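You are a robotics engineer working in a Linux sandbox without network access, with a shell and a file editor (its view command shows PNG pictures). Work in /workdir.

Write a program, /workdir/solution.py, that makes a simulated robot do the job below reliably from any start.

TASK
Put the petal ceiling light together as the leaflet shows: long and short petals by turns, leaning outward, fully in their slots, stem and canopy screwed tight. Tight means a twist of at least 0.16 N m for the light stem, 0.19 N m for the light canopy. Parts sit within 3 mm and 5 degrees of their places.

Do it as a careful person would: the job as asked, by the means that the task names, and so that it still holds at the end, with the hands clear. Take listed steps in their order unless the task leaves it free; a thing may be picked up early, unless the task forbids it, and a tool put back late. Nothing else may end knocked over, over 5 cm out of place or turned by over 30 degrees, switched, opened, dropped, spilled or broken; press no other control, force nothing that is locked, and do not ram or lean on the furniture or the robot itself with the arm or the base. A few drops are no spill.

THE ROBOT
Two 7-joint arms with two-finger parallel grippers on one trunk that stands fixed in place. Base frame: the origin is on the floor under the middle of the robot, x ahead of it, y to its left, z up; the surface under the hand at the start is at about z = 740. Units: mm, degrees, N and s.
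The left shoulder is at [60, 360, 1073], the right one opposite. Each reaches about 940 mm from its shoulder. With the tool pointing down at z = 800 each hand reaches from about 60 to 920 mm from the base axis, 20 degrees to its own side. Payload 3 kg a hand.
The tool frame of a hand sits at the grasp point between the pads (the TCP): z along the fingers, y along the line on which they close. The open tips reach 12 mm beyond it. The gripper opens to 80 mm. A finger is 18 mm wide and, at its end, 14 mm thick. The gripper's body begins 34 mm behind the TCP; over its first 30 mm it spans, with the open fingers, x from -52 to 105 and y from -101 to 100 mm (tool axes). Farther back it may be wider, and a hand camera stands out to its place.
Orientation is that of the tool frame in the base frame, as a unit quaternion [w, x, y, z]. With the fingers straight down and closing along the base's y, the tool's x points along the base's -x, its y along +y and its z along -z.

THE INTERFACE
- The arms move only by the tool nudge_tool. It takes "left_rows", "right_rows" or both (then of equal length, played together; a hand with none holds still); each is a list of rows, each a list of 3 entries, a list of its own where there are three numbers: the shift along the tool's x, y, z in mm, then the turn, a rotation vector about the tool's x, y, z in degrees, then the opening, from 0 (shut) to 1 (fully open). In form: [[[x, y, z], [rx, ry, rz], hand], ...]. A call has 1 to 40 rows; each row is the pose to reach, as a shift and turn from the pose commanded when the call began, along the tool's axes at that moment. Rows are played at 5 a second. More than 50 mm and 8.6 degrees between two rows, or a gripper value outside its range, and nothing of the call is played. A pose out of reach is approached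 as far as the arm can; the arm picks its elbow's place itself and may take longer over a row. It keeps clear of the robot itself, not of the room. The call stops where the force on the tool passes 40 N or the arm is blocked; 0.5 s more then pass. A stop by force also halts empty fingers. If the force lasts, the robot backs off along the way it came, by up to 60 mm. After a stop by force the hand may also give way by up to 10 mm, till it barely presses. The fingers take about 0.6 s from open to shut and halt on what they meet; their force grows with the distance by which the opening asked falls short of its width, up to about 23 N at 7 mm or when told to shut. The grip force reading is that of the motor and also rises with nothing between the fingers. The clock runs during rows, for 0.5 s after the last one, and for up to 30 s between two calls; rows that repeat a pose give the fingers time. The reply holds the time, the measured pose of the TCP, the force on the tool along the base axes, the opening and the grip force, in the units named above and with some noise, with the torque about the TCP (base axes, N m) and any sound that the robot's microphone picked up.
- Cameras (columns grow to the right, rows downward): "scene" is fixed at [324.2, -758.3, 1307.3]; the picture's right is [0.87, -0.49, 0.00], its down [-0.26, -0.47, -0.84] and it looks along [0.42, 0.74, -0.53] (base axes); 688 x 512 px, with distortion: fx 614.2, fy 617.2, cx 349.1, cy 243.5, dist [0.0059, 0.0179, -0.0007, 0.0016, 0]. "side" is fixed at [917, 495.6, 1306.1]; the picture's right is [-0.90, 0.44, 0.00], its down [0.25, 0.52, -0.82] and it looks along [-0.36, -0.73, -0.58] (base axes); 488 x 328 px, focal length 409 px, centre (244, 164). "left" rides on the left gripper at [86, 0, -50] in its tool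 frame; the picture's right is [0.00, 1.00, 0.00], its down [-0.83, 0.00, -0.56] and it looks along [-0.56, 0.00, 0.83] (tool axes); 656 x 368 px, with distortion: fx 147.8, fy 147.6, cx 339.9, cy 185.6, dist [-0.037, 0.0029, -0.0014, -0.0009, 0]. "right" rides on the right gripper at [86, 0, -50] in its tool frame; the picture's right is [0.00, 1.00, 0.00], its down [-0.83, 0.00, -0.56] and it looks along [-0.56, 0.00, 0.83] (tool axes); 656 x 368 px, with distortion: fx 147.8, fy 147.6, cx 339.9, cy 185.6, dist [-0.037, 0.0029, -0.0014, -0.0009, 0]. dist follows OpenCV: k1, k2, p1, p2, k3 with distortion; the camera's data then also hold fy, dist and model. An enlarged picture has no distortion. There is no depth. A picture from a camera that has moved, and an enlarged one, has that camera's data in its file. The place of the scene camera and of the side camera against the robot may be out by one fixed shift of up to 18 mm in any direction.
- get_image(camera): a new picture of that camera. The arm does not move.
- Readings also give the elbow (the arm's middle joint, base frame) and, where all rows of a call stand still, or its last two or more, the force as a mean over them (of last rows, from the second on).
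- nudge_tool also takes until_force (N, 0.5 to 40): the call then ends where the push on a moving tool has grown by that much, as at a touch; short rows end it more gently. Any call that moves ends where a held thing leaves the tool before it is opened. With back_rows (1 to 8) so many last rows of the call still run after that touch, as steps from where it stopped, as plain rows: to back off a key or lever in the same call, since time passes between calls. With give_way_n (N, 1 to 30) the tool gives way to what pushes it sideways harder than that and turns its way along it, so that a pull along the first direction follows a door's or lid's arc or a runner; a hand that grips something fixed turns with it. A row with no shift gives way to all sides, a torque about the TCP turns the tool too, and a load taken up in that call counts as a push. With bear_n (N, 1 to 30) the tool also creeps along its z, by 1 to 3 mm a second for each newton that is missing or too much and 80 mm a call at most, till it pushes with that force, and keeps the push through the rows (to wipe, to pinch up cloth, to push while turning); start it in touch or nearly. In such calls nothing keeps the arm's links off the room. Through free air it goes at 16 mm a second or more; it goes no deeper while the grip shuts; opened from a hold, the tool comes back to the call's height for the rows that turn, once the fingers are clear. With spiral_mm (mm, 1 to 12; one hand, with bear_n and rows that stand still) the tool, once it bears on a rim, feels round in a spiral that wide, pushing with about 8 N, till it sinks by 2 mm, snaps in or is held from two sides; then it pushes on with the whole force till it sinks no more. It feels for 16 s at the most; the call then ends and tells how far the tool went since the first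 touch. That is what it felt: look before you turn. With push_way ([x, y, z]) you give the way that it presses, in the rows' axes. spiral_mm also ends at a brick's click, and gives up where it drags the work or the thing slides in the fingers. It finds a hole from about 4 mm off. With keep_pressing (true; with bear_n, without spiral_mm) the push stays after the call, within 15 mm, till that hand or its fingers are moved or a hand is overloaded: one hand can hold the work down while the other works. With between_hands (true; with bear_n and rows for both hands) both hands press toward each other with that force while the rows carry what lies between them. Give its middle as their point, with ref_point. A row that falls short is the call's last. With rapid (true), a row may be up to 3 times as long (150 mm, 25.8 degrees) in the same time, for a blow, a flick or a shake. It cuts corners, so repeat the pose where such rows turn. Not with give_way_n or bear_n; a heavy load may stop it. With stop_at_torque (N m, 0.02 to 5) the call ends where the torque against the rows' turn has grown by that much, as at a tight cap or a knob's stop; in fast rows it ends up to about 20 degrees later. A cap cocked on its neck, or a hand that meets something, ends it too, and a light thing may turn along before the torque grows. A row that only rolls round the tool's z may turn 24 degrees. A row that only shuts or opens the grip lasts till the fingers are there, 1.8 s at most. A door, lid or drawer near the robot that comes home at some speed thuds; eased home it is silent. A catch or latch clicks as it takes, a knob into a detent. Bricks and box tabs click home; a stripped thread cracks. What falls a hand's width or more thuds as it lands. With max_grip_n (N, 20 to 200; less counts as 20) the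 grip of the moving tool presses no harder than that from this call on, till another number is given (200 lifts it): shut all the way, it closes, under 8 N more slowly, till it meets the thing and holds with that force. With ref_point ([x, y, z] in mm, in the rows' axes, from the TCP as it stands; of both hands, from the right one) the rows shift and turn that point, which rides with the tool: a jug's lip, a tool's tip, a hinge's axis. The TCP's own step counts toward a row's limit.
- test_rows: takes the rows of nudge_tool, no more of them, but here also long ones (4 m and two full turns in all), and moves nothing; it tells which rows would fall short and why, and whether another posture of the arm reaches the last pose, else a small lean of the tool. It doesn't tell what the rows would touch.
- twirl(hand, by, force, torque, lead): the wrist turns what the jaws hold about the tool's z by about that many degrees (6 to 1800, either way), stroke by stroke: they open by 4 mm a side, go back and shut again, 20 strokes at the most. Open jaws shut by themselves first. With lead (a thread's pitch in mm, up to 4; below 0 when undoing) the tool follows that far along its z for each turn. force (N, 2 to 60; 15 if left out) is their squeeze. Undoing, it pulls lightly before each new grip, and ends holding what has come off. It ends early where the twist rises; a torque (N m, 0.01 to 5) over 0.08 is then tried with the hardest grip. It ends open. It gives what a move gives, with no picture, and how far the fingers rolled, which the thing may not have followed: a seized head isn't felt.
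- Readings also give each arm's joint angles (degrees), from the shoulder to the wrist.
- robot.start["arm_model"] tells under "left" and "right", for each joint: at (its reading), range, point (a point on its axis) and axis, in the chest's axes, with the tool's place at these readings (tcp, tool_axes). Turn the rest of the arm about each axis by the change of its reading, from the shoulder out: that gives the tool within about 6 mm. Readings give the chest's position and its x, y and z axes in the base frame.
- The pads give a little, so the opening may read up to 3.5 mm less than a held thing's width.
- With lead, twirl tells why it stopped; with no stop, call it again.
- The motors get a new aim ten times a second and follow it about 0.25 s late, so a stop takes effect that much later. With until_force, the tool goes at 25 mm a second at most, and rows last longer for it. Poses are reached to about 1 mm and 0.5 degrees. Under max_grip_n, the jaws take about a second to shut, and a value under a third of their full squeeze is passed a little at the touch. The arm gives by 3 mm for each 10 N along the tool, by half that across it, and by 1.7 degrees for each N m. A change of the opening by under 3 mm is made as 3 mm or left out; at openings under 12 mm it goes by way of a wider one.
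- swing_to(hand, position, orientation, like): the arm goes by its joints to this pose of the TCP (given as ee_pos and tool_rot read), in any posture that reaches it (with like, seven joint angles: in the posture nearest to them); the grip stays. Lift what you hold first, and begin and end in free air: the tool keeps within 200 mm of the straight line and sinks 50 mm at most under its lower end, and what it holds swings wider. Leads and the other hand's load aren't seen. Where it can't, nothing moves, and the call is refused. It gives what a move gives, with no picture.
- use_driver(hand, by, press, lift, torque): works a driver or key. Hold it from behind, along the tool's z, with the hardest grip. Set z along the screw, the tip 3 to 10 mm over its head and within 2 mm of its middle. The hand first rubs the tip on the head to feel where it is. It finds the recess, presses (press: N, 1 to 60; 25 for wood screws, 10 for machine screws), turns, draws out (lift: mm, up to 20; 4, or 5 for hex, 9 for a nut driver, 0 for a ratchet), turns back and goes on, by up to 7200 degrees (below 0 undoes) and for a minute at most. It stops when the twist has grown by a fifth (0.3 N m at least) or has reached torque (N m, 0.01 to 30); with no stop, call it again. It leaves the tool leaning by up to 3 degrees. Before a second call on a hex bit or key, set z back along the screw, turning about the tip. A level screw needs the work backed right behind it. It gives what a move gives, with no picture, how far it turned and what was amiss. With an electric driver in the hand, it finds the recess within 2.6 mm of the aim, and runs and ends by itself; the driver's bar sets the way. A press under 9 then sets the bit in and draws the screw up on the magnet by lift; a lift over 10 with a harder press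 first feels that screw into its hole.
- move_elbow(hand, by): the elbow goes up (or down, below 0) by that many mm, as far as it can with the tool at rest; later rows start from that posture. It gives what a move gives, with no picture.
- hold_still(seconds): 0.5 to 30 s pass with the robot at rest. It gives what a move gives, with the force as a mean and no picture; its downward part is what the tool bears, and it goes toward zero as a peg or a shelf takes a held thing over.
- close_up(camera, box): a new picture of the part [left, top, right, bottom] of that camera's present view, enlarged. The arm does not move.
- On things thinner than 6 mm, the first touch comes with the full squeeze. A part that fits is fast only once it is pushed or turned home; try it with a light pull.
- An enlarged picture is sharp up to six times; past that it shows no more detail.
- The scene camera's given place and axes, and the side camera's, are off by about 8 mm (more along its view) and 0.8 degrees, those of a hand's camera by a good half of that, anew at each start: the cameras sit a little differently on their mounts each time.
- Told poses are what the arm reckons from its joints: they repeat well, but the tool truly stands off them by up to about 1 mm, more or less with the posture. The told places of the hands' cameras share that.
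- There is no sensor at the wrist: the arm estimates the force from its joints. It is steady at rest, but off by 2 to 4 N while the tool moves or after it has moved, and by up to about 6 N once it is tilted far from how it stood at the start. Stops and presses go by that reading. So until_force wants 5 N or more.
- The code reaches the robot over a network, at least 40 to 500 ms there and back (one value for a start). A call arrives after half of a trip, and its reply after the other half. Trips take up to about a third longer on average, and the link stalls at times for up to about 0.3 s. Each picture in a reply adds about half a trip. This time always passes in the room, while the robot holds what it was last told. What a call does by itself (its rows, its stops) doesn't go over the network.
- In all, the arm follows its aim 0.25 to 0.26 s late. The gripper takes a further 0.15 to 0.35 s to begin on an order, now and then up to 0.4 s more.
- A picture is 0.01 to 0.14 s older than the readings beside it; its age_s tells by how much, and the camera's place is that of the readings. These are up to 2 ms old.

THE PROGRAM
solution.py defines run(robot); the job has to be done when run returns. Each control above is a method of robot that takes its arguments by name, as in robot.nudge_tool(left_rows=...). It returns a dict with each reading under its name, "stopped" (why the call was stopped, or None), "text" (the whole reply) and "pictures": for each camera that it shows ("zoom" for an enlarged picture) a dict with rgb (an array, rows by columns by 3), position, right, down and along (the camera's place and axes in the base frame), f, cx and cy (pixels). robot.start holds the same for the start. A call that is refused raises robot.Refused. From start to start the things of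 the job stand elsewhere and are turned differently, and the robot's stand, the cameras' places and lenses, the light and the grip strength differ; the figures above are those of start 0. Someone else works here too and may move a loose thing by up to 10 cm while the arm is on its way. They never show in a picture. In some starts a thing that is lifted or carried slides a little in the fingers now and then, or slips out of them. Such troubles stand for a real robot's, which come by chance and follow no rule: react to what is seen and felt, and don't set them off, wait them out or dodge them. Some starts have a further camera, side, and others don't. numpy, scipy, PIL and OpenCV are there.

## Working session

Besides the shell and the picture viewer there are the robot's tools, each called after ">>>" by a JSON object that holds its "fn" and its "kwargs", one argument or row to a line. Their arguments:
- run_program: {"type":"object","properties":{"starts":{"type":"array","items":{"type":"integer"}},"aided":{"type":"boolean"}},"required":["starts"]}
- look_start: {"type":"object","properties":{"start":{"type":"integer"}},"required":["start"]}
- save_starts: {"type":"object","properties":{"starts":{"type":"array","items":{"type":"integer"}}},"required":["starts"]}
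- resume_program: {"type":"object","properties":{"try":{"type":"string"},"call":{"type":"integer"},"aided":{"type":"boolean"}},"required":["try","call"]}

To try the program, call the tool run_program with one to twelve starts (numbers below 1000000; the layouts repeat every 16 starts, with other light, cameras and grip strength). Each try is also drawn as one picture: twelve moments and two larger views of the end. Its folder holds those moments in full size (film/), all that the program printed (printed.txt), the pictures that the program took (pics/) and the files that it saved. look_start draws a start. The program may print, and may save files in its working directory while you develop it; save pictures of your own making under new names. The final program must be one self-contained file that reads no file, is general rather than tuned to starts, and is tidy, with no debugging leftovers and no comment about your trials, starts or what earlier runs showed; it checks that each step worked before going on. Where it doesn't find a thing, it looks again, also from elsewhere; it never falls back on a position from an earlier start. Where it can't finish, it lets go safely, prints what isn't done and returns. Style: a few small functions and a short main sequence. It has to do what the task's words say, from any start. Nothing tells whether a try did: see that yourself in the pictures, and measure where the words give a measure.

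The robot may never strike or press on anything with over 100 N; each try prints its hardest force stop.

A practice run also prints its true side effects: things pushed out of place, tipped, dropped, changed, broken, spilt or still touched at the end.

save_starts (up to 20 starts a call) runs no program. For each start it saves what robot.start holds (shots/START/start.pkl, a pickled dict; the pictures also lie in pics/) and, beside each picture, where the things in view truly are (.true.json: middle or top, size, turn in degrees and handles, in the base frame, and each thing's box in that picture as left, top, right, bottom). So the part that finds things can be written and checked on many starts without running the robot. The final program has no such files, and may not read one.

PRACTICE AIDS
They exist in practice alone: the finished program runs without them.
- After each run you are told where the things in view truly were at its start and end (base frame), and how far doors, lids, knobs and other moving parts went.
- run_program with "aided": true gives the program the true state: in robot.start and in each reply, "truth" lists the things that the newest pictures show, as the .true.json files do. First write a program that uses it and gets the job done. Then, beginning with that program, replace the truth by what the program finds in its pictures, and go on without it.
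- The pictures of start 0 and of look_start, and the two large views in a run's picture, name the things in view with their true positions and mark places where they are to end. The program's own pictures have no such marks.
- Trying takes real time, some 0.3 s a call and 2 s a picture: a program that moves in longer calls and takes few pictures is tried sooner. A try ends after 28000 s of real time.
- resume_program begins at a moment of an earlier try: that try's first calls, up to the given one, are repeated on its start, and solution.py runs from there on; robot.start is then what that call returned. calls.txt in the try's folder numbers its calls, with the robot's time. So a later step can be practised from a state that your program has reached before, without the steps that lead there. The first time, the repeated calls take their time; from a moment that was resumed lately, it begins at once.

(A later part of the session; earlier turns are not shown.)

View /workdir/v/sc0.png

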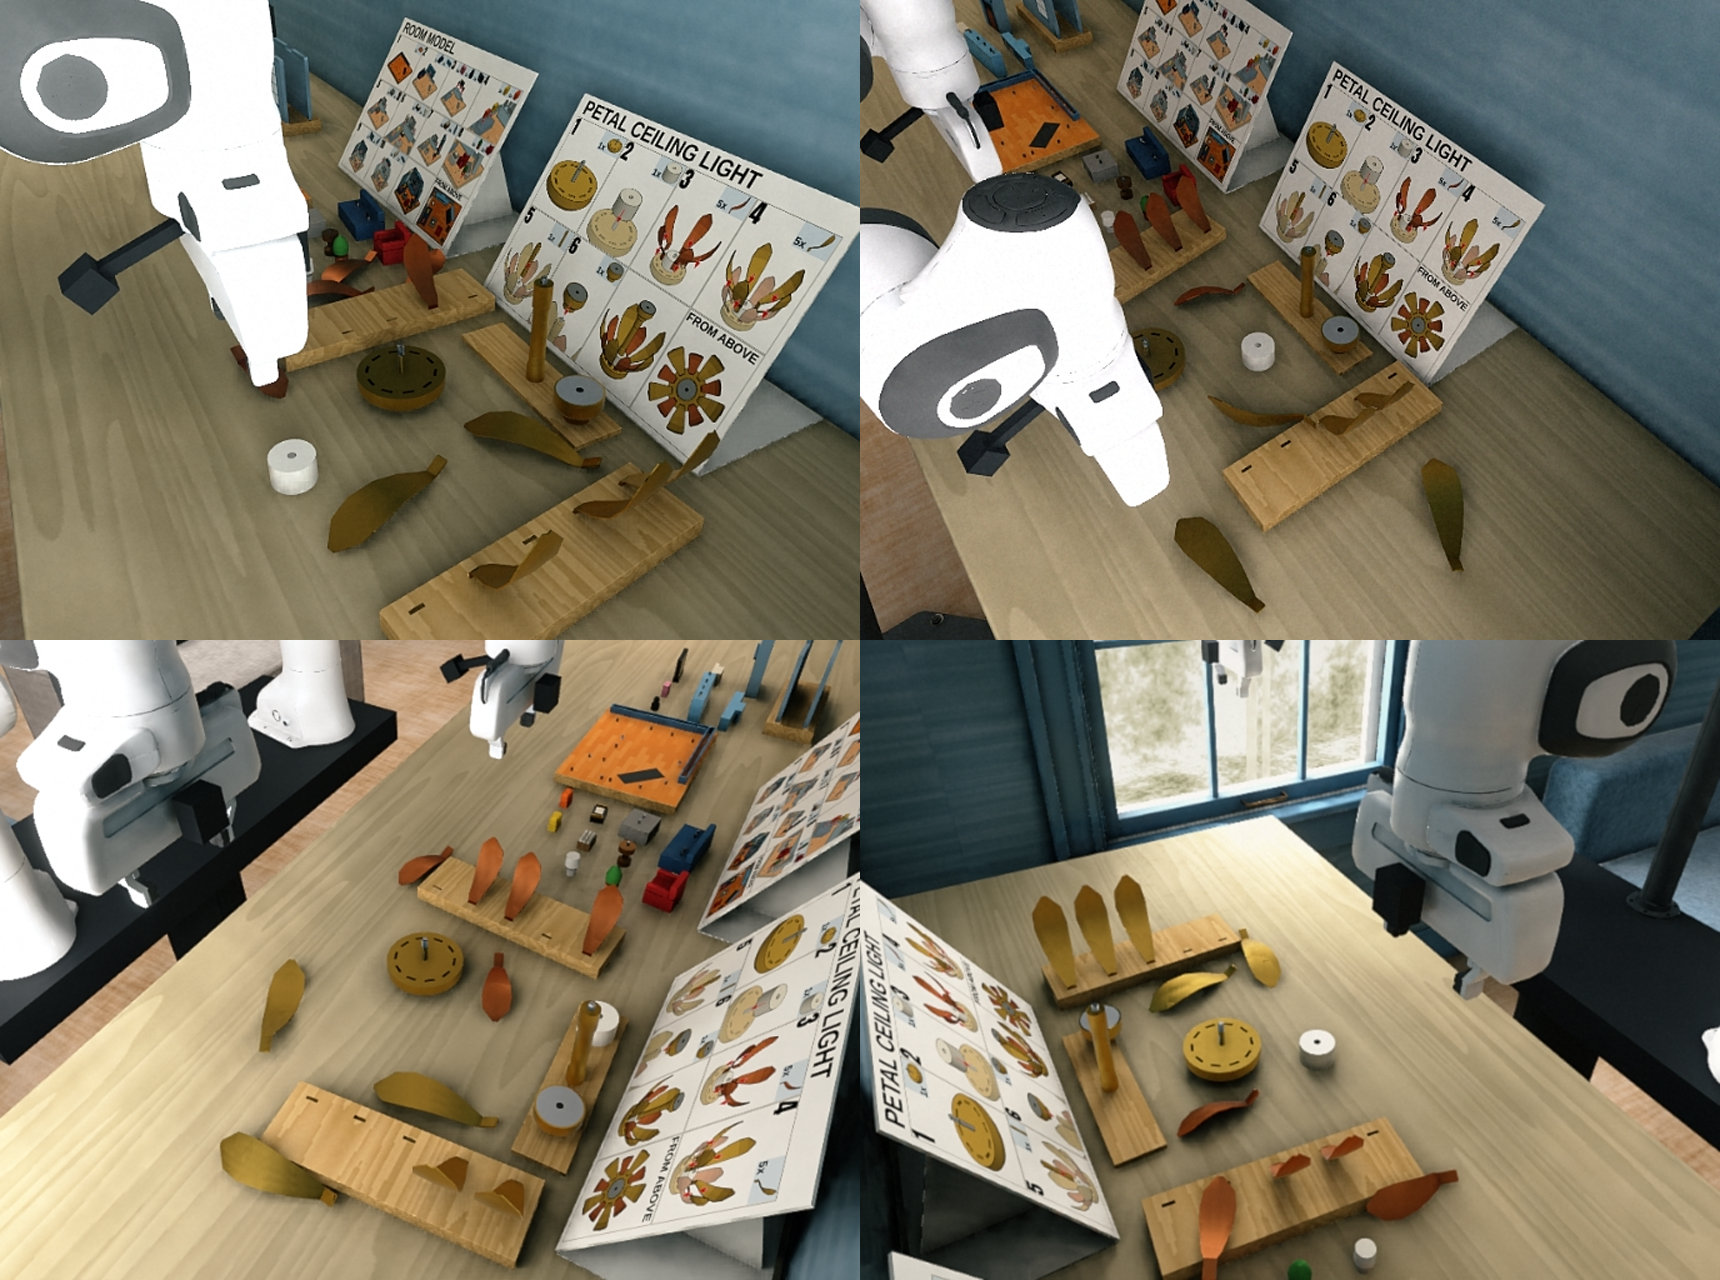

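View /workdir/v/sc1.png

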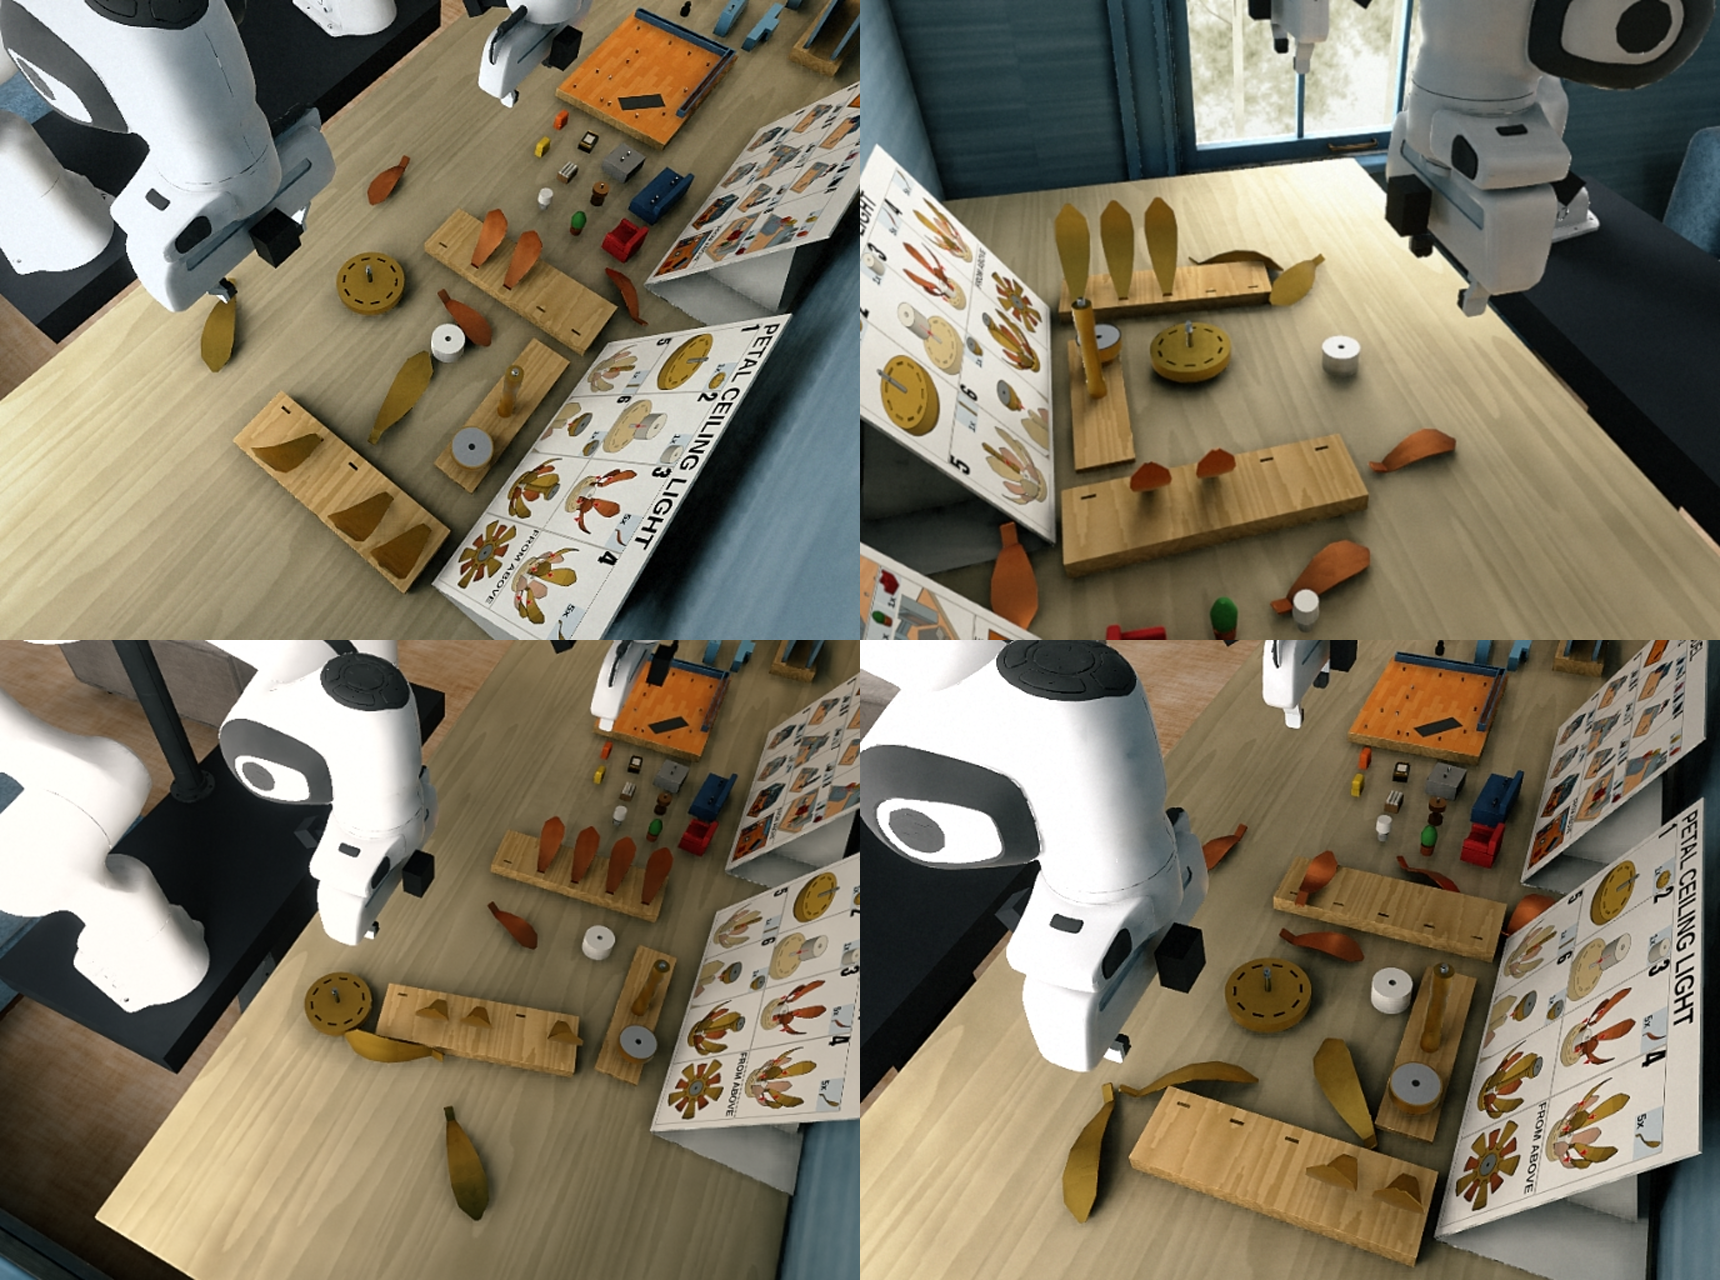

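View /workdir/v/sc2.png

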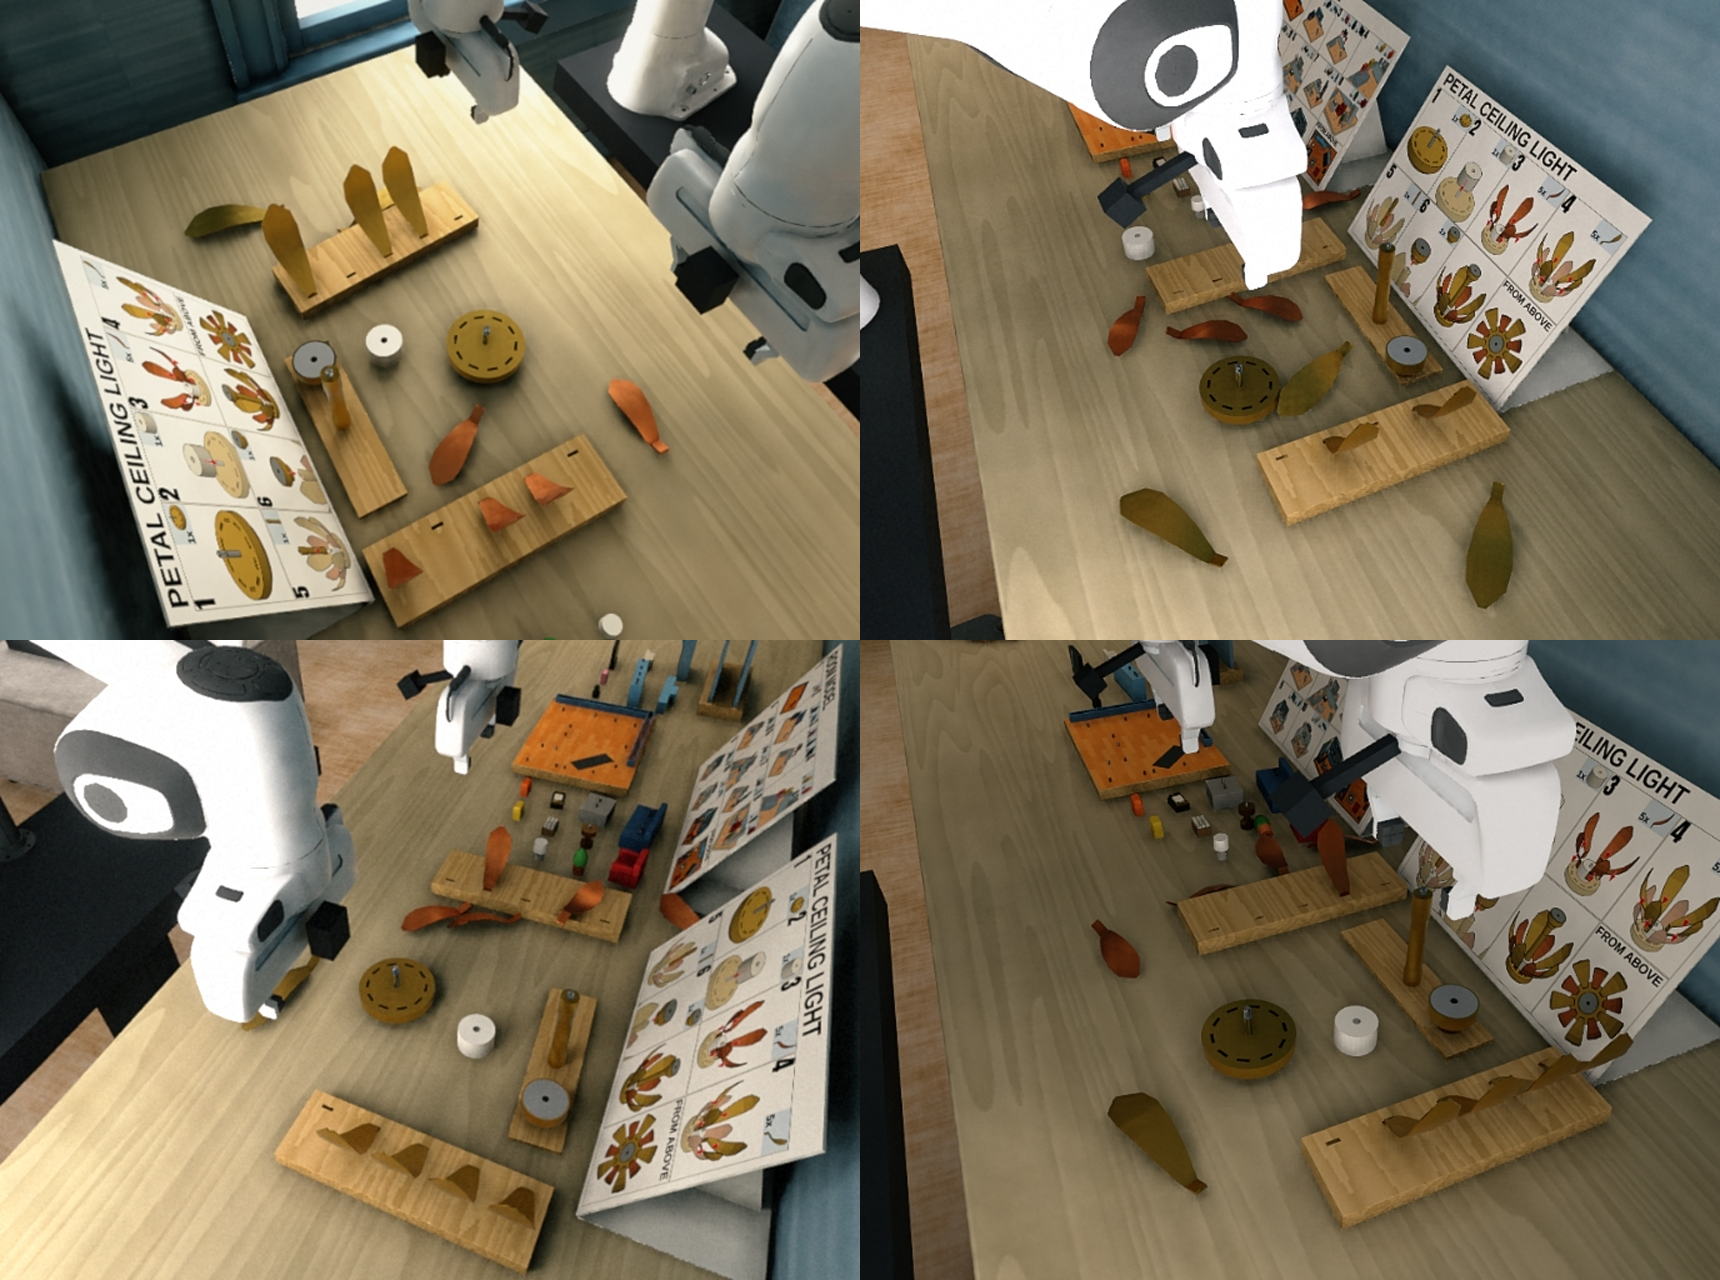

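View /workdir/v/sc3.png

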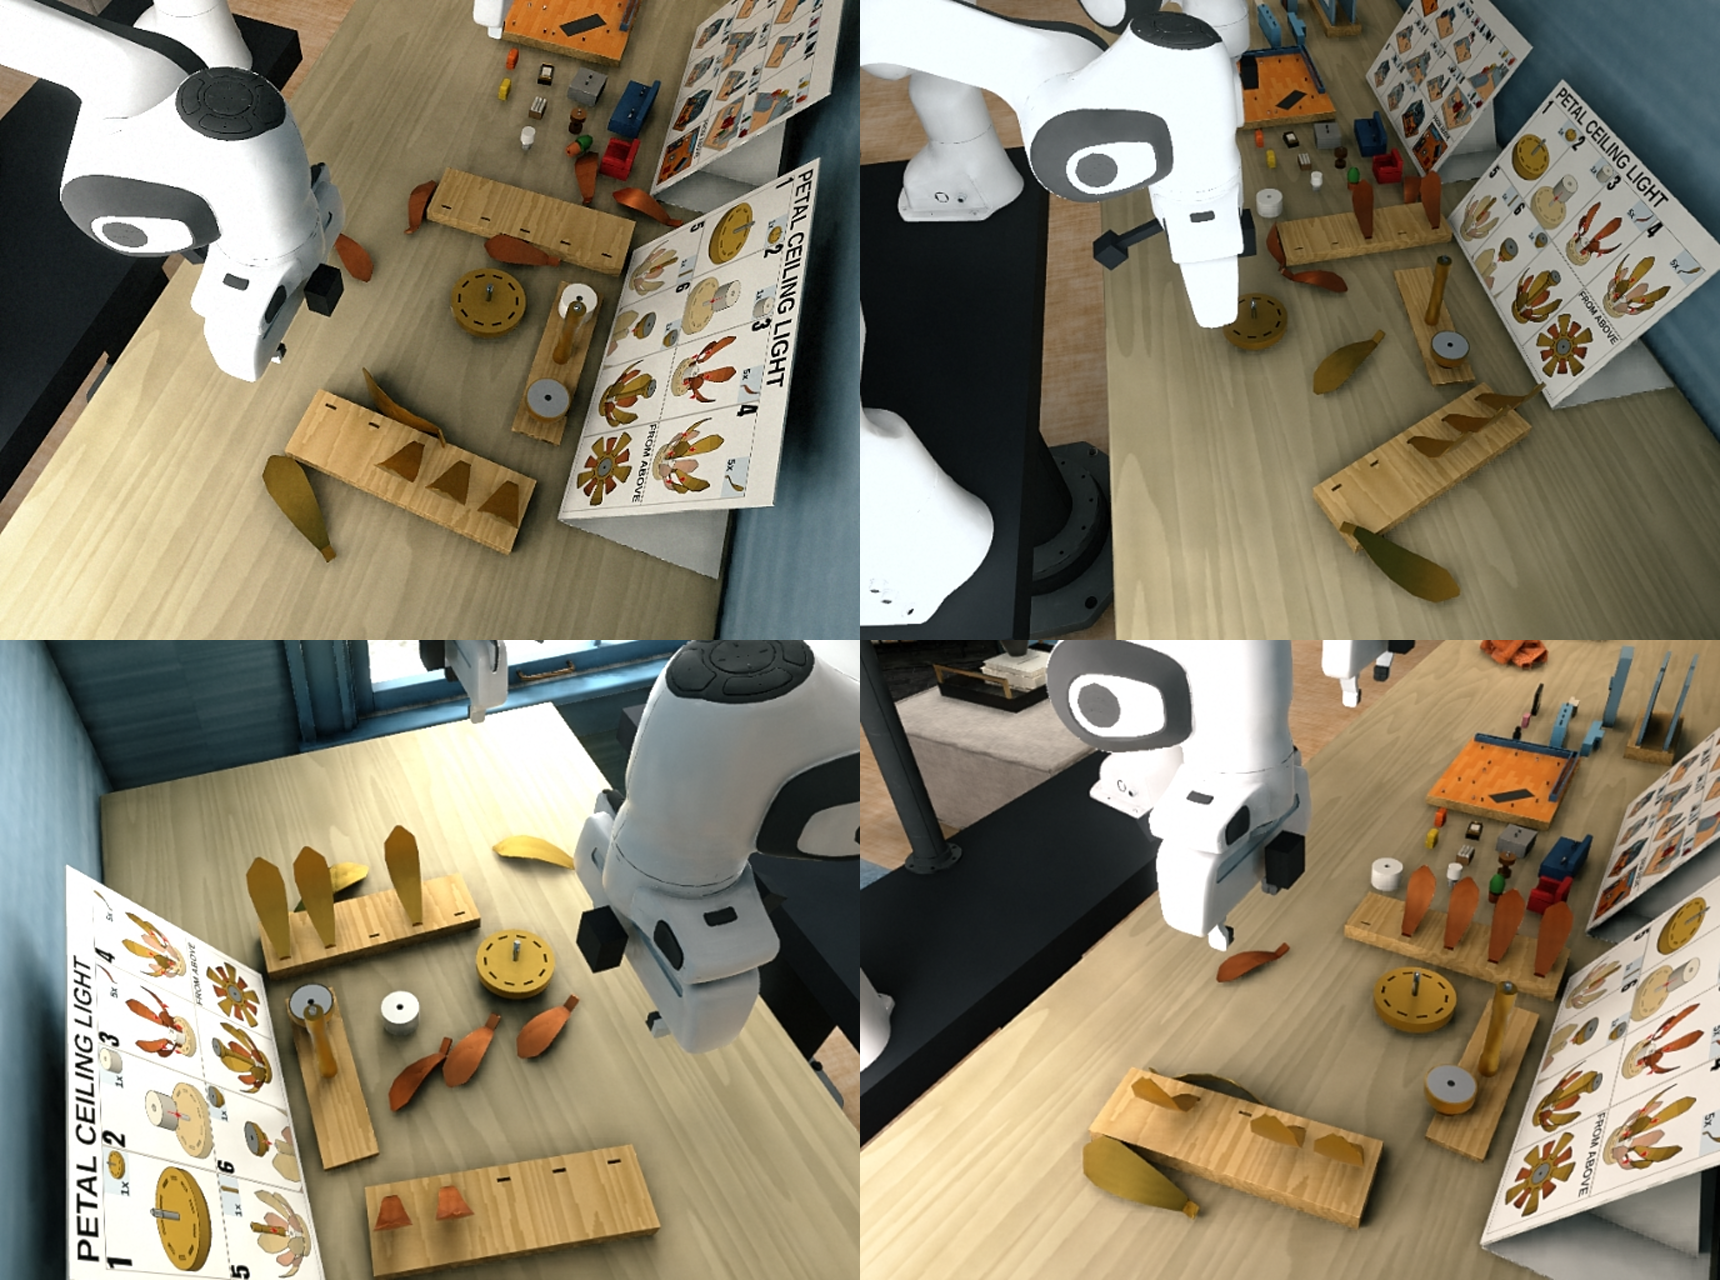

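```bash
cd /workdir; cat > tr.py <<'E'
import json,glob,pickle
def truth(s):
    out={}
    for f in sorted(glob.glob(f'shots/{s}/pics/*.true.json')):
        for t in json.load(open(f))['things']:
            out[(t['name'],tuple(t['centre']))]=t
    return sorted(out.values(),key=lambda t:t['name'])
if __name__=='__main__':
  for s in range(16):
    d=pickle.load(open(f'shots/{s}/start.pkl','rb'))
    print('==',s,d['left_ee_pos'],d['right_ee_pos'],d['chest position'],list(d['pictures']))
    print('; '.join(f"{t['name'].split()[0][:2]}{t['name'].split()[-1][:3]} {' '.join(str(int(c)) for c in t['centre'])} y{int(t['yaw'])} t{t['tilt']}" for t in truth(s) if 'mini' not in t['name'] and any(w in t['name'] for w in('petal','light'))))
E
python3 tr.py
```

```text
== 0 [576.6, 204.2, 1036.5] [431.7, -281.5, 986.9] [-0.0, -0.2, 1073.1] ['scene', 'right', 'left', 'side']
cehub 644 -115 772 y76 t0; lican 790 -260 766 y90 t0; liste 790 -180 817 y90 t0; lopet 551 -275 746 y-162 t120; lopet 579 -434 813 y-83 t3; lopet 721 -270 746 y125 t120; lopet 702 -419 813 y-83 t3; lopet 763 -412 813 y-83 t3; oprin 482 -194 755 y76 t0; shpet 798 116 751 y39 t63; shpet 747 22 797 y90 t3; shpet 702 172 746 y-155 t120; shpet 655 120 746 y151 t120; shpet 503 -10 746 y-78 t120
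== 1 [501.2, 206.9, 1002.8] [452.5, -274.3, 1011.7] [0.1, -0.2, 1072.9] ['scene', 'right', 'left', 'side']
cehub 597 -24 772 y-98 t0; coblo 680 164 751 y98 t0; lican 840 -160 766 y90 t0; liste 840 -80 817 y90 t0; lopet 519 -331 746 y97 t120; lopet 673 -198 767 y-171 t87; lopet 735 -292 813 y-90 t3; lopet 797 -292 813 y-90 t3; lopet 782 -443 746 y56 t120; oprin 733 -103 755 y-4 t0; shpet 803 180 797 y98 t3; shpet 742 171 797 y98 t3; shpet 681 162 797 y98 t3; shpet 740 41 748 y120 t117; shpet 552 163 773 y-54 t63
== 2 [590.1, 121.0, 985.3] [497.3, -378.3, 1075.5] [-0.0, -0.0, 1073.0] ['scene', 'right', 'left', 'side']
cehub 590 -123 772 y21 t0; coblo 656 37 751 y85 t0; lican 840 -258 766 y-156 t0; liste 836 -191 817 y92 t0; lopet 460 -277 756 y115 t63; lopet 599 -461 748 y-135 t116; lopet 706 -303 746 y-172 t120; lopet 775 -396 813 y-85 t3; lopet 837 -390 813 y-85 t3; oprin 833 -111 763 y92 t0; shpet 779 24 797 y85 t3; shpet 690 -103 746 y-67 t120; shpet 656 35 797 y85 t3; shpet 594 40 797 y85 t3; shpet 478 72 746 y-106 t120
== 3 [619.8, 279.8, 1091.8] [375.0, -638.2, 1040.8] [-0.2, -0.0, 1072.8] ['scene', 'right', 'left', 'side']
cehub 688 -16 772 y-91 t0; lican 821 -122 766 y-135 t0; liste 840 -30 817 y90 t0; lopet 548 -193 746 y83 t120; lopet 668 -166 746 y10 t120; lopet 711 -274 813 y-88 t3; lopet 773 -272 813 y-88 t3; lopet 835 -269 813 y-88 t3; oprin 575 44 755 y65 t0; shpet 807 229 773 y-120 t63; shpet 735 75 748 y-36 t117; shpet 717 215 797 y84 t3; shpet 655 222 797 y84 t3; shpet 591 283 751 y52 t106
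== 4 [587.0, 144.3, 1007.8] [563.4, -302.6, 1081.7] [-0.0, 0.3, 1073.0] ['scene', 'right', 'left', 'side']
cehub 516 -128 772 y106 t0; lican 795 -243 766 y90 t0; liste 795 -163 817 y90 t0; lopet 384 -315 746 y-52 t120; lopet 623 -392 813 y-90 t3; lopet 669 -240 756 y100 t63; lopet 747 -392 813 y-90 t3; lopet 809 -392 813 y-90 t3; oprin 671 -134 755 y-17 t0; shpet 833 104 748 y109 t117; shpet 661 -81 746 y-12 t120; shpet 685 22 797 y90 t3; shpet 623 22 797 y90 t3; shpet 398 52 746 y-83 t120
== 5 [485.6, 169.5, 1021.5] [487.3, -289.0, 1078.9] [0.1, 0.0, 1073.1] ['scene', 'right', 'left', 'side']
cehub 669 -119 772 y-101 t0; coblo 685 125 751 y90 t0; lican 780 -146 766 y-11 t0; liste 790 -80 817 y90 t0; lopet 480 -263 751 y99 t107; lopet 563 -327 753 y-149 t104; lopet 676 -289 813 y-95 t3; lopet 738 -295 813 y-95 t3; lopet 799 -301 813 y-95 t3; oprin 484 -60 755 y-134 t0; shpet 882 159 748 y96 t122; shpet 747 122 797 y90 t3; shpet 685 122 797 y90 t3; shpet 606 238 746 y-158 t120; shpet 458 115 746 y-169 t120
== 6 [595.9, 150.6, 1079.7] [458.4, -271.9, 1050.1] [0.0, -0.1, 1073.0] ['scene', 'right', 'left', 'side']
brblo 573 -243 751 y-75 t0; cehub 361 -302 772 y-71 t0; coblo 611 114 751 y93 t0; lican 797 -175 766 y-174 t0; liste 785 -102 817 y91 t0; lopet 472 -326 753 y-107 t101; lopet 515 -266 813 y-75 t3; lopet 575 -251 813 y-75 t3; lopet 635 -432 746 y-50 t120; lopet 695 -220 813 y-75 t3; oprin 690 -14 755 y144 t0; shpet 735 119 797 y93 t3; shpet 673 115 797 y93 t3; shpet 611 111 797 y93 t3; shpet 549 108 797 y93 t3; shpet 547 -37 746 y-24 t120
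== 7 [554.0, 266.2, 1015.9] [580.9, -206.0, 1005.5] [0.1, 0.0, 1073.0] ['scene', 'right', 'left', 'side']
brblo 685 -185 751 y-90 t0; cehub 589 21 772 y-85 t0; lican 790 -60 766 y90 t0; liste 790 20 817 y90 t0; lopet 492 -227 748 y-114 t116; lopet 550 -121 748 y69 t116; lopet 719 -71 748 y170 t116; lopet 747 -192 813 y-90 t3; lopet 809 -192 813 y-90 t3; oprin 728 79 755 y171 t0; shpet 864 274 747 y82 t120; shpet 722 301 748 y14 t117; shpet 621 131 746 y0 t120; shpet 580 223 773 y87 t63; shpet 419 266 746 y-103 t120
== 8 [496.4, 180.8, 1089.1] [507.0, -245.2, 1003.2] [0.1, 0.1, 1073.1] ['scene', 'right', 'left', 'side']
brblo 630 -260 751 y-84 t0; cehub 578 -37 772 y-71 t0; lican 790 -110 766 y90 t0; liste 790 -30 817 y90 t0; lopet 595 -326 747 y-145 t119; lopet 570 -274 813 y-84 t3; lopet 631 -267 813 y-84 t3; lopet 799 -411 746 y-12 t120; lopet 755 -254 813 y-84 t3; oprin 696 -101 755 y12 t0; shpet 809 172 797 y90 t3; shpet 675 64 746 y31 t120; shpet 685 172 797 y90 t3; shpet 623 172 797 y90 t3; shpet 453 136 746 y-93 t120
== 9 [549.1, 248.7, 1013.6] [521.1, -144.9, 1089.9] [-0.1, 0.1, 1073.0] ['scene', 'right', 'left', 'side']
cehub 555 -32 772 y11 t0; coblo 661 212 751 y92 t0; lican 774 -79 766 y177 t0; liste 790 20 817 y90 t0; lopet 414 -184 746 y121 t120; lopet 623 -192 813 y-90 t3; lopet 659 -46 748 y-110 t116; lopet 747 -192 813 y-90 t3; lopet 733 -341 746 y-131 t120; oprin 517 323 755 y55 t0; shpet 855 322 746 y176 t120; shpet 723 211 797 y92 t3; shpet 651 112 746 y-45 t120; shpet 552 94 746 y-26 t120; shpet 456 155 746 y-124 t120
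== 10 [604.0, 205.7, 999.5] [592.7, -238.5, 1005.7] [0.0, -0.1, 1072.8] ['scene', 'right', 'left', 'side']
cehub 592 -43 772 y-127 t0; coblo 700 223 751 y91 t0; lican 831 -145 766 y94 t0; liste 825 -65 817 y94 t0; lopet 441 -98 746 y-101 t120; lopet 656 -281 813 y-91 t3; lopet 718 -282 813 y-91 t3; lopet 780 -284 813 y-91 t3; lopet 842 -285 813 y-91 t3; oprin 719 -72 755 y148 t0; shpet 937 259 752 y-159 t103; shpet 781 211 773 y73 t63; shpet 653 140 748 y171 t117; shpet 638 220 797 y91 t3; shpet 581 122 746 y-134 t120
== 11 [569.0, 257.2, 989.9] [608.8, -224.6, 1086.1] [-0.1, 0.2, 1073.3] ['scene', 'right', 'left', 'side']
cehub 537 -43 772 y169 t0; coblo 685 175 751 y90 t0; lican 757 -105 766 y93 t0; liste 753 -25 817 y93 t0; lopet 407 -125 746 y108 t120; lopet 623 -242 813 y-90 t3; lopet 685 -242 813 y-90 t3; lopet 747 -242 813 y-90 t3; lopet 809 -242 813 y-90 t3; oprin 651 -78 755 y-115 t0; shpet 816 281 748 y126 t118; shpet 747 172 797 y90 t3; shpet 700 281 751 y85 t63; shpet 583 235 748 y41 t117; shpet 440 176 748 y-118 t117
== 12 [583.5, 352.0, 1009.7] [520.7, -156.3, 992.2] [0.0, -0.1, 1072.8] ['scene', 'right', 'left', 'side']
brblo 655 -196 751 y-93 t0; cehub 672 61 772 y17 t0; lican 790 -60 766 y90 t0; liste 790 20 817 y90 t0; lopet 547 -285 746 y145 t120; lopet 619 -128 764 y-142 t98; lopet 654 -204 813 y-93 t3; lopet 716 -208 813 y-93 t3; lopet 778 -211 813 y-93 t3; oprin 790 100 763 y90 t0; shpet 846 314 746 y165 t120; shpet 746 341 748 y142 t117; shpet 691 164 748 y-139 t117; shpet 451 77 746 y-36 t120; shpet 519 193 748 y133 t117
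== 13 [508.8, 107.3, 997.7] [439.8, -275.1, 1030.8] [0.0, -0.1, 1073.0] ['scene', 'right', 'left', 'side']
cehub 508 -98 772 y-177 t0; coblo 735 75 751 y90 t0; lican 778 -229 766 y86 t0; liste 783 -149 817 y86 t0; lopet 611 -507 760 y-41 t69; lopet 636 -199 746 y-146 t120; lopet 691 -392 813 y-68 t3; lopet 749 -369 813 y-68 t3; lopet 806 -346 813 y-68 t3; oprin 586 186 755 y-58 t0; shpet 859 72 797 y90 t3; shpet 861 175 746 y64 t120; shpet 735 72 797 y90 t3; shpet 624 -20 746 y-30 t120; shpet 578 72 753 y147 t100
== 14 [578.0, 235.8, 1050.9] [560.4, -246.3, 1015.4] [-0.1, 0.0, 1073.1] ['scene', 'right', 'left', 'side']
brblo 735 -134 751 y-90 t0; cehub 568 -3 772 y21 t0; coblo 692 297 751 y81 t0; lican 840 -10 766 y90 t0; liste 840 70 817 y90 t0; lopet 451 -187 746 y-36 t120; lopet 673 -142 813 y-90 t3; lopet 778 -220 746 y-154 t120; lopet 797 -142 813 y-90 t3; lopet 859 -142 813 y-90 t3; oprin 734 24 755 y64 t0; shpet 814 275 797 y81 t3; shpet 753 285 797 y81 t3; shpet 733 109 748 y-5 t117; shpet 662 97 746 y39 t120; shpet 560 95 746 y29 t120
== 15 [511.3, 221.9, 1074.5] [561.5, -167.0, 998.1] [-0.1, 0.1, 1073.0] ['scene', 'right', 'left', 'side']
brblo 581 -252 751 y-82 t0; cehub 677 34 772 y15 t0; lican 766 -100 766 y-125 t0; liste 791 -30 817 y89 t0; lopet 515 -334 748 y-141 t116; lopet 521 -268 813 y-82 t3; lopet 518 -206 753 y64 t103; lopet 644 -252 813 y-82 t3; lopet 705 -243 813 y-82 t3; oprin 538 286 755 y-135 t0; shpet 809 172 797 y90 t3; shpet 747 172 797 y90 t3; shpet 685 172 797 y90 t3; shpet 623 172 797 y90 t3; shpet 450 12 746 y-119 t120
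```

```bash
cd /workdir; cat > solution.py <<'E'
import time, os, numpy as np
def run(robot):
    print(os.getcwd(), os.listdir('.'), dir(robot))
    for box in ([400,70,688,380],[280,265,365,335],[255,355,365,445],[410,210,495,345],[365,320,490,380]):
        t=time.time(); r=robot.close_up(camera='scene', box=box); print(time.time()-t, r['text'])
        print({k:{a:(b.shape if a=='rgb' else b) for a,b in p.items()} for k,p in r['pictures'].items()})
    t=time.time(); r=robot.nudge_tool(right_rows=[[[-20*i,0,0],[0,0,0],1] for i in range(1,5)]); print(time.time()-t, r['text'], list(r), list(r['pictures']))
    for box in ([300,120,420,240],[0,0,656,368],[300,100,400,150],[300,100,330,150]):
        t=time.time(); r=robot.close_up(camera='right', box=box); print(time.time()-t, r['time'])
        print({k:{a:(b.shape if a=='rgb' else b) for a,b in p.items()} for k,p in r['pictures'].items()})
    t=time.time(); r=robot.test_rows(right_rows=[[[-200,0,0],[0,0,0],1],[[-600,0,0],[0,0,0],1]]); print(time.time()-t, r)
    print(robot.start.get('truth'))
E
```

```text
(no output)
```

>>> {"fn": "run_program", "kwargs": {
  "starts": [0],
  "aided": true
}}

```text
start 0: the program crashed; ended at 5 s after 7 calls; force stops 0; side effects: none; picture: runs/002_start0/film.png
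truly, at the start (base frame, mm): ceiling light hub middle [644.0, -115.0, 772.0], turned 76.0 degrees; long brass petal middle [551.0, -275.0, 746.0], turned -162.0 degrees; long brass petal middle [579.0, -434.0, 813.0], turned -83.0 degrees; long brass petal middle [721.0, -270.0, 746.0], turned 125.0 degrees; long brass petal middle [702.0, -419.0, 813.0], turned -83.0 degrees; long brass petal middle [763.0, -412.0, 813.0], turned -83.0 degrees; short copper petal middle [798.0, 116.0, 751.0], turned 39.0 degrees; short copper petal middle [747.0, 22.0, 797.0], turned 90.0 degrees; short copper petal middle [702.0, 172.0, 746.0], turned -155.0 degrees; short copper petal middle [655.0, 120.0, 746.0], turned 151.0 degrees; short copper petal middle [503.0, -10.0, 746.0], turned -78.0 degrees; opal light ring middle [482.0, -194.0, 755.0], turned 76.0 degrees; light stem middle [790.0, -180.0, 817.0], turned 90.0 degrees; light canopy middle [790.0, -260.0, 766.0], turned 90.0 degrees; miniature lamp middle [635.0, 175.0, 757.0], turned -94.0 degrees; miniature yellow cushion middle [565.0, 275.0, 753.0], turned -91.0 degrees
truly, at the end (base frame, mm): ceiling light hub middle [644.0, -115.0, 772.0], turned 76.0 degrees; long brass petal middle [551.0, -275.0, 746.0], turned -162.0 degrees; long brass petal middle [579.0, -434.0, 813.0], turned -83.0 degrees; long brass petal middle [721.0, -270.0, 746.0], turned 125.0 degrees; long brass petal middle [702.0, -419.0, 813.0], turned -83.0 degrees; long brass petal middle [763.0, -412.0, 813.0], turned -83.0 degrees; short copper petal middle [798.0, 116.0, 751.0], turned 39.0 degrees; short copper petal middle [747.0, 22.0, 797.0], turned 90.0 degrees; short copper petal middle [702.0, 172.0, 746.0], turned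 -155.0 degrees; short copper petal middle [655.0, 120.0, 746.0], turned 151.0 degrees; short copper petal middle [503.0, -10.0, 746.0], turned -78.0 degrees; opal light ring middle [482.0, -194.0, 755.0], turned 76.0 degrees; light stem middle [790.0, -180.0, 817.0], turned 90.0 degrees; light canopy middle [790.0, -260.0, 766.0], turned 90.0 degrees; miniature lamp middle [635.0, 175.0, 757.0], turned -94.0 degrees; miniature yellow cushion middle [565.0, 275.0, 753.0], turned -91.0 degrees
-0.845 ]), 'along': array([ 0.4152,  0.736 , -0.5347]), 'f': 3496.4, 'cx': 566.9, 'cy': -631.9, 'age_s': 0.114, 'rgb': (510, 688, 3)}}
0.9030630588531494 3.80 times; it has an f, cx and cy of its own
{'zoom': {'position': array([ 324.2, -758.3, 1307.3]), 'right': array([ 0.871 , -0.4914,  0.    ]), 'down': array([-0.2627, -0.4657, -0.845 ]), 'along': array([ 0.4152,  0.736 , -0.5347]), 'f': 2330.9, 'cx': -48.0, 'cy': 126.2, 'age_s': 0.119, 'rgb': (510, 688, 3)}}
0.8802883625030518 5.51 times; it has an f, cx and cy of its own
{'zoom': {'position': array([ 324.2, -758.3, 1307.3]), 'right': array([ 0.871 , -0.4914,  0.    ]), 'down': array([-0.2627, -0.4657, -0.845 ]), 'along': array([ 0.4152,  0.736 , -0.5347]), 'f': 3385.5, 'cx': -87.5, 'cy': -329.5, 'age_s': 0.124, 'rgb': (510, 688, 3)}}
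0.6019003391265869 time: 4.3
left_ee_pos: [576.5, 203.9, 1036.8]
left_tool_rot: [0.0, 0.001, 1.0, 0.0]
left_contact_force: [0.4, 0.0, 0.8]
left_torque: [-0.19, 0.02, -0.01]
left_finger_gap: 79.9
left_grip_force: 0.1
left_joint angles: [11.7, 0.7, 5.1, 122.9, -0.1, 56.4, 16.8]
left_elbow: [143.1, 335.0, 1387.9]
right_ee_pos: [512.0, -282.2, 987.1]
right_tool_rot: [-0.001, -0.001, 1.0, 0.0]
right_contact_force: [-2.1, 1.6, 0.7]
right_torque: [-0.16, -0.26, -0.06]
right_finger_gap: 79.9
right_grip_force: 0.0
right_joint angles: [4.6, -8.5, 5.2, 141.8, 1.1, 46.8, 8.9]
right_elbow: [94.2, -349.9, 1397.9]
right joints allow a turn about the tool's z of: [110.0, -220.0]
chest position: [-0.1, -0.2, 1073.1]
chest axes: [[1.0, 0.0, 0.0001], [0.0, 1.0, 0.0], [-0.0001, 0.0, 1.0]] ['stopped', 'text', 'time', 'left_ee_pos', 'left_tool_rot', 'left_contact_force', 'left_torque', 'left_finger_gap', 'left_grip_force', 'left_joint angles', 'left_elbow', 'right_ee_pos', 'right_tool_rot', 'right_contact_force', 'right_torque', 'right_finger_gap', 'right_grip_force', 'right_joint angles', 'right_elbow', "right joints allow a turn about the tool's z of", 'chest position', 'chest axes', 'truth', 'pictures'] []
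Traceback (most recent call last):
  File "solution.py", line 9, in run
    t=time.time(); r=robot.close_up(camera='right', box=box); print(time.time()-t, r['time'])
                                                                                   ~^^^^^^^^
KeyError: 'time'
```

```bash
cd /workdir; ls -R runs/002_start0; cat runs/002_start0/calls.txt; head -c 1500 runs/002_start0/printed.txt; ls
```

```text
runs/002_start0:
calls.txt
film
film.png
pics
printed.txt
solution.py

runs/002_start0/film:
00_0s.png
01_0s.png
02_0s.png
03_0s.png
04_0s.png
05_0s.png
06_5s.png
07_5s.png
08_5s.png
09_5s.png
10_5s.png
11_5s.png

runs/002_start0/pics:
000_left.json
000_left.png
000_right.json
000_right.png
000_scene.json
000_scene.png
000_side.json
000_side.png
001_zoom.json
001_zoom.png
002_zoom.json
002_zoom.png
003_zoom.json
003_zoom.png
004_zoom.json
004_zoom.png
005_zoom.json
005_zoom.png
007_zoom.json
007_zoom.png
1 0.3 s close_up
2 0.8 s close_up
3 1.3 s close_up
4 1.9 s close_up
5 2.5 s close_up
6 4.3 s nudge_tool
7 4.7 s close_up
/workdir/runs/002_start0 ['.link', 'solution.py', 'printed.txt', 'pics'] ['Refused', '__class__', '__delattr__', '__dict__', '__dir__', '__doc__', '__eq__', '__firstlineno__', '__format__', '__ge__', '__getattr__', '__getattribute__', '__getstate__', '__gt__', '__hash__', '__init__', '__init_subclass__', '__le__', '__lt__', '__module__', '__ne__', '__new__', '__reduce__', '__reduce_ex__', '__repr__', '__setattr__', '__sizeof__', '__static_attributes__', '__str__', '__subclasshook__', '__weakref__', '_answer', '_n', 'start']
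0.8877687454223633 1.65 times; it has an f, cx and cy of its own
{'zoom': {'position': array([ 324.2, -758.3, 1307.3]), 'right': array([ 0.871 , -0.4914,  0.    ]), 'down': array([-0.2627, -0.4657, -0.845 ]), 'along': array([ 0.4152,  0.736 , -0.5347]), 'f': 1015.5, 'cx': 89.2, 'cy': 285.0, 'age_s': 0.117, 'rgb': (510, 688, 3)}}
0.8054642677307129 7.31 times; it has an f, cx and cy of its own
{'zoom': {'position': array([ 324.2, -758.3, 1307.3]), 'right': array([ 0.871 , -0.4914,  0.    ]), 'down': array([-0.2627, -0.4657, -0.845 ]), 'along': array([ 0.4152,  0.736 , -0.5347]), 'f': 4488.1, 'cx': 538.4, 'cy': -156.3, 'age_s': 0.125, 'rgb': (510, 688, 3)}}
0.81968092918396 5.69 times; it has an f, cx and cy of its own
{'zoom': {'position': array([ 324.2, -758.3, 1307.3]), 'right': array([ 0.871 , -0.4914,  0.    ]), 'down': array([-0.2627, -0.4657, -0.845 ]), 'along': array([ 0.4152,  0.736 , -0.5347]), 'f': 3496.4, 'cx': 566.9, 'cy': -631.9, 'age_s': 0.114pics
runs
shots
solution.py
start0
tr.py
v
```

```bash
cd /workdir; cat > mont.py <<'E'
import cv2,numpy as np,sys
def mont(files,out,cols=2,scale=1.0):
    im=[cv2.imread(f) if isinstance(f,str) else f for f in files]
    im=[cv2.resize(x,None,fx=scale,fy=scale,interpolation=cv2.INTER_AREA if scale<1 else cv2.INTER_CUBIC) for x in im]
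    H=max(x.shape[0] for x in im);W=max(x.shape[1] for x in im)
    R=(len(im)+cols-1)//cols
    o=np.zeros((R*H,cols*W,3),np.uint8)
    for i,x in enumerate(im): o[i//cols*H:i//cols*H+x.shape[0],i%cols*W:i%cols*W+x.shape[1]]=x
    cv2.imwrite(out,o)
if __name__=='__main__': mont(sys.argv[4:],sys.argv[1],int(sys.argv[2]),float(sys.argv[3]))
E
python3 mont.py v/a.png 2 1 runs/002_start0/pics/00[1-7]_zoom.png; cat runs/002_start0/pics/007_zoom.json
```

```text
{"position": [424.3, -282.6, 1037.2], "right": [-0.0004, 1.0, 0.0007], "down": [0.8272, -0.0001, 0.562], "along": [0.5619, 0.0008, -0.8272], "f": 450.6, "cx": 264.7, "cy": 203.4, "age_s": 0.12}
```

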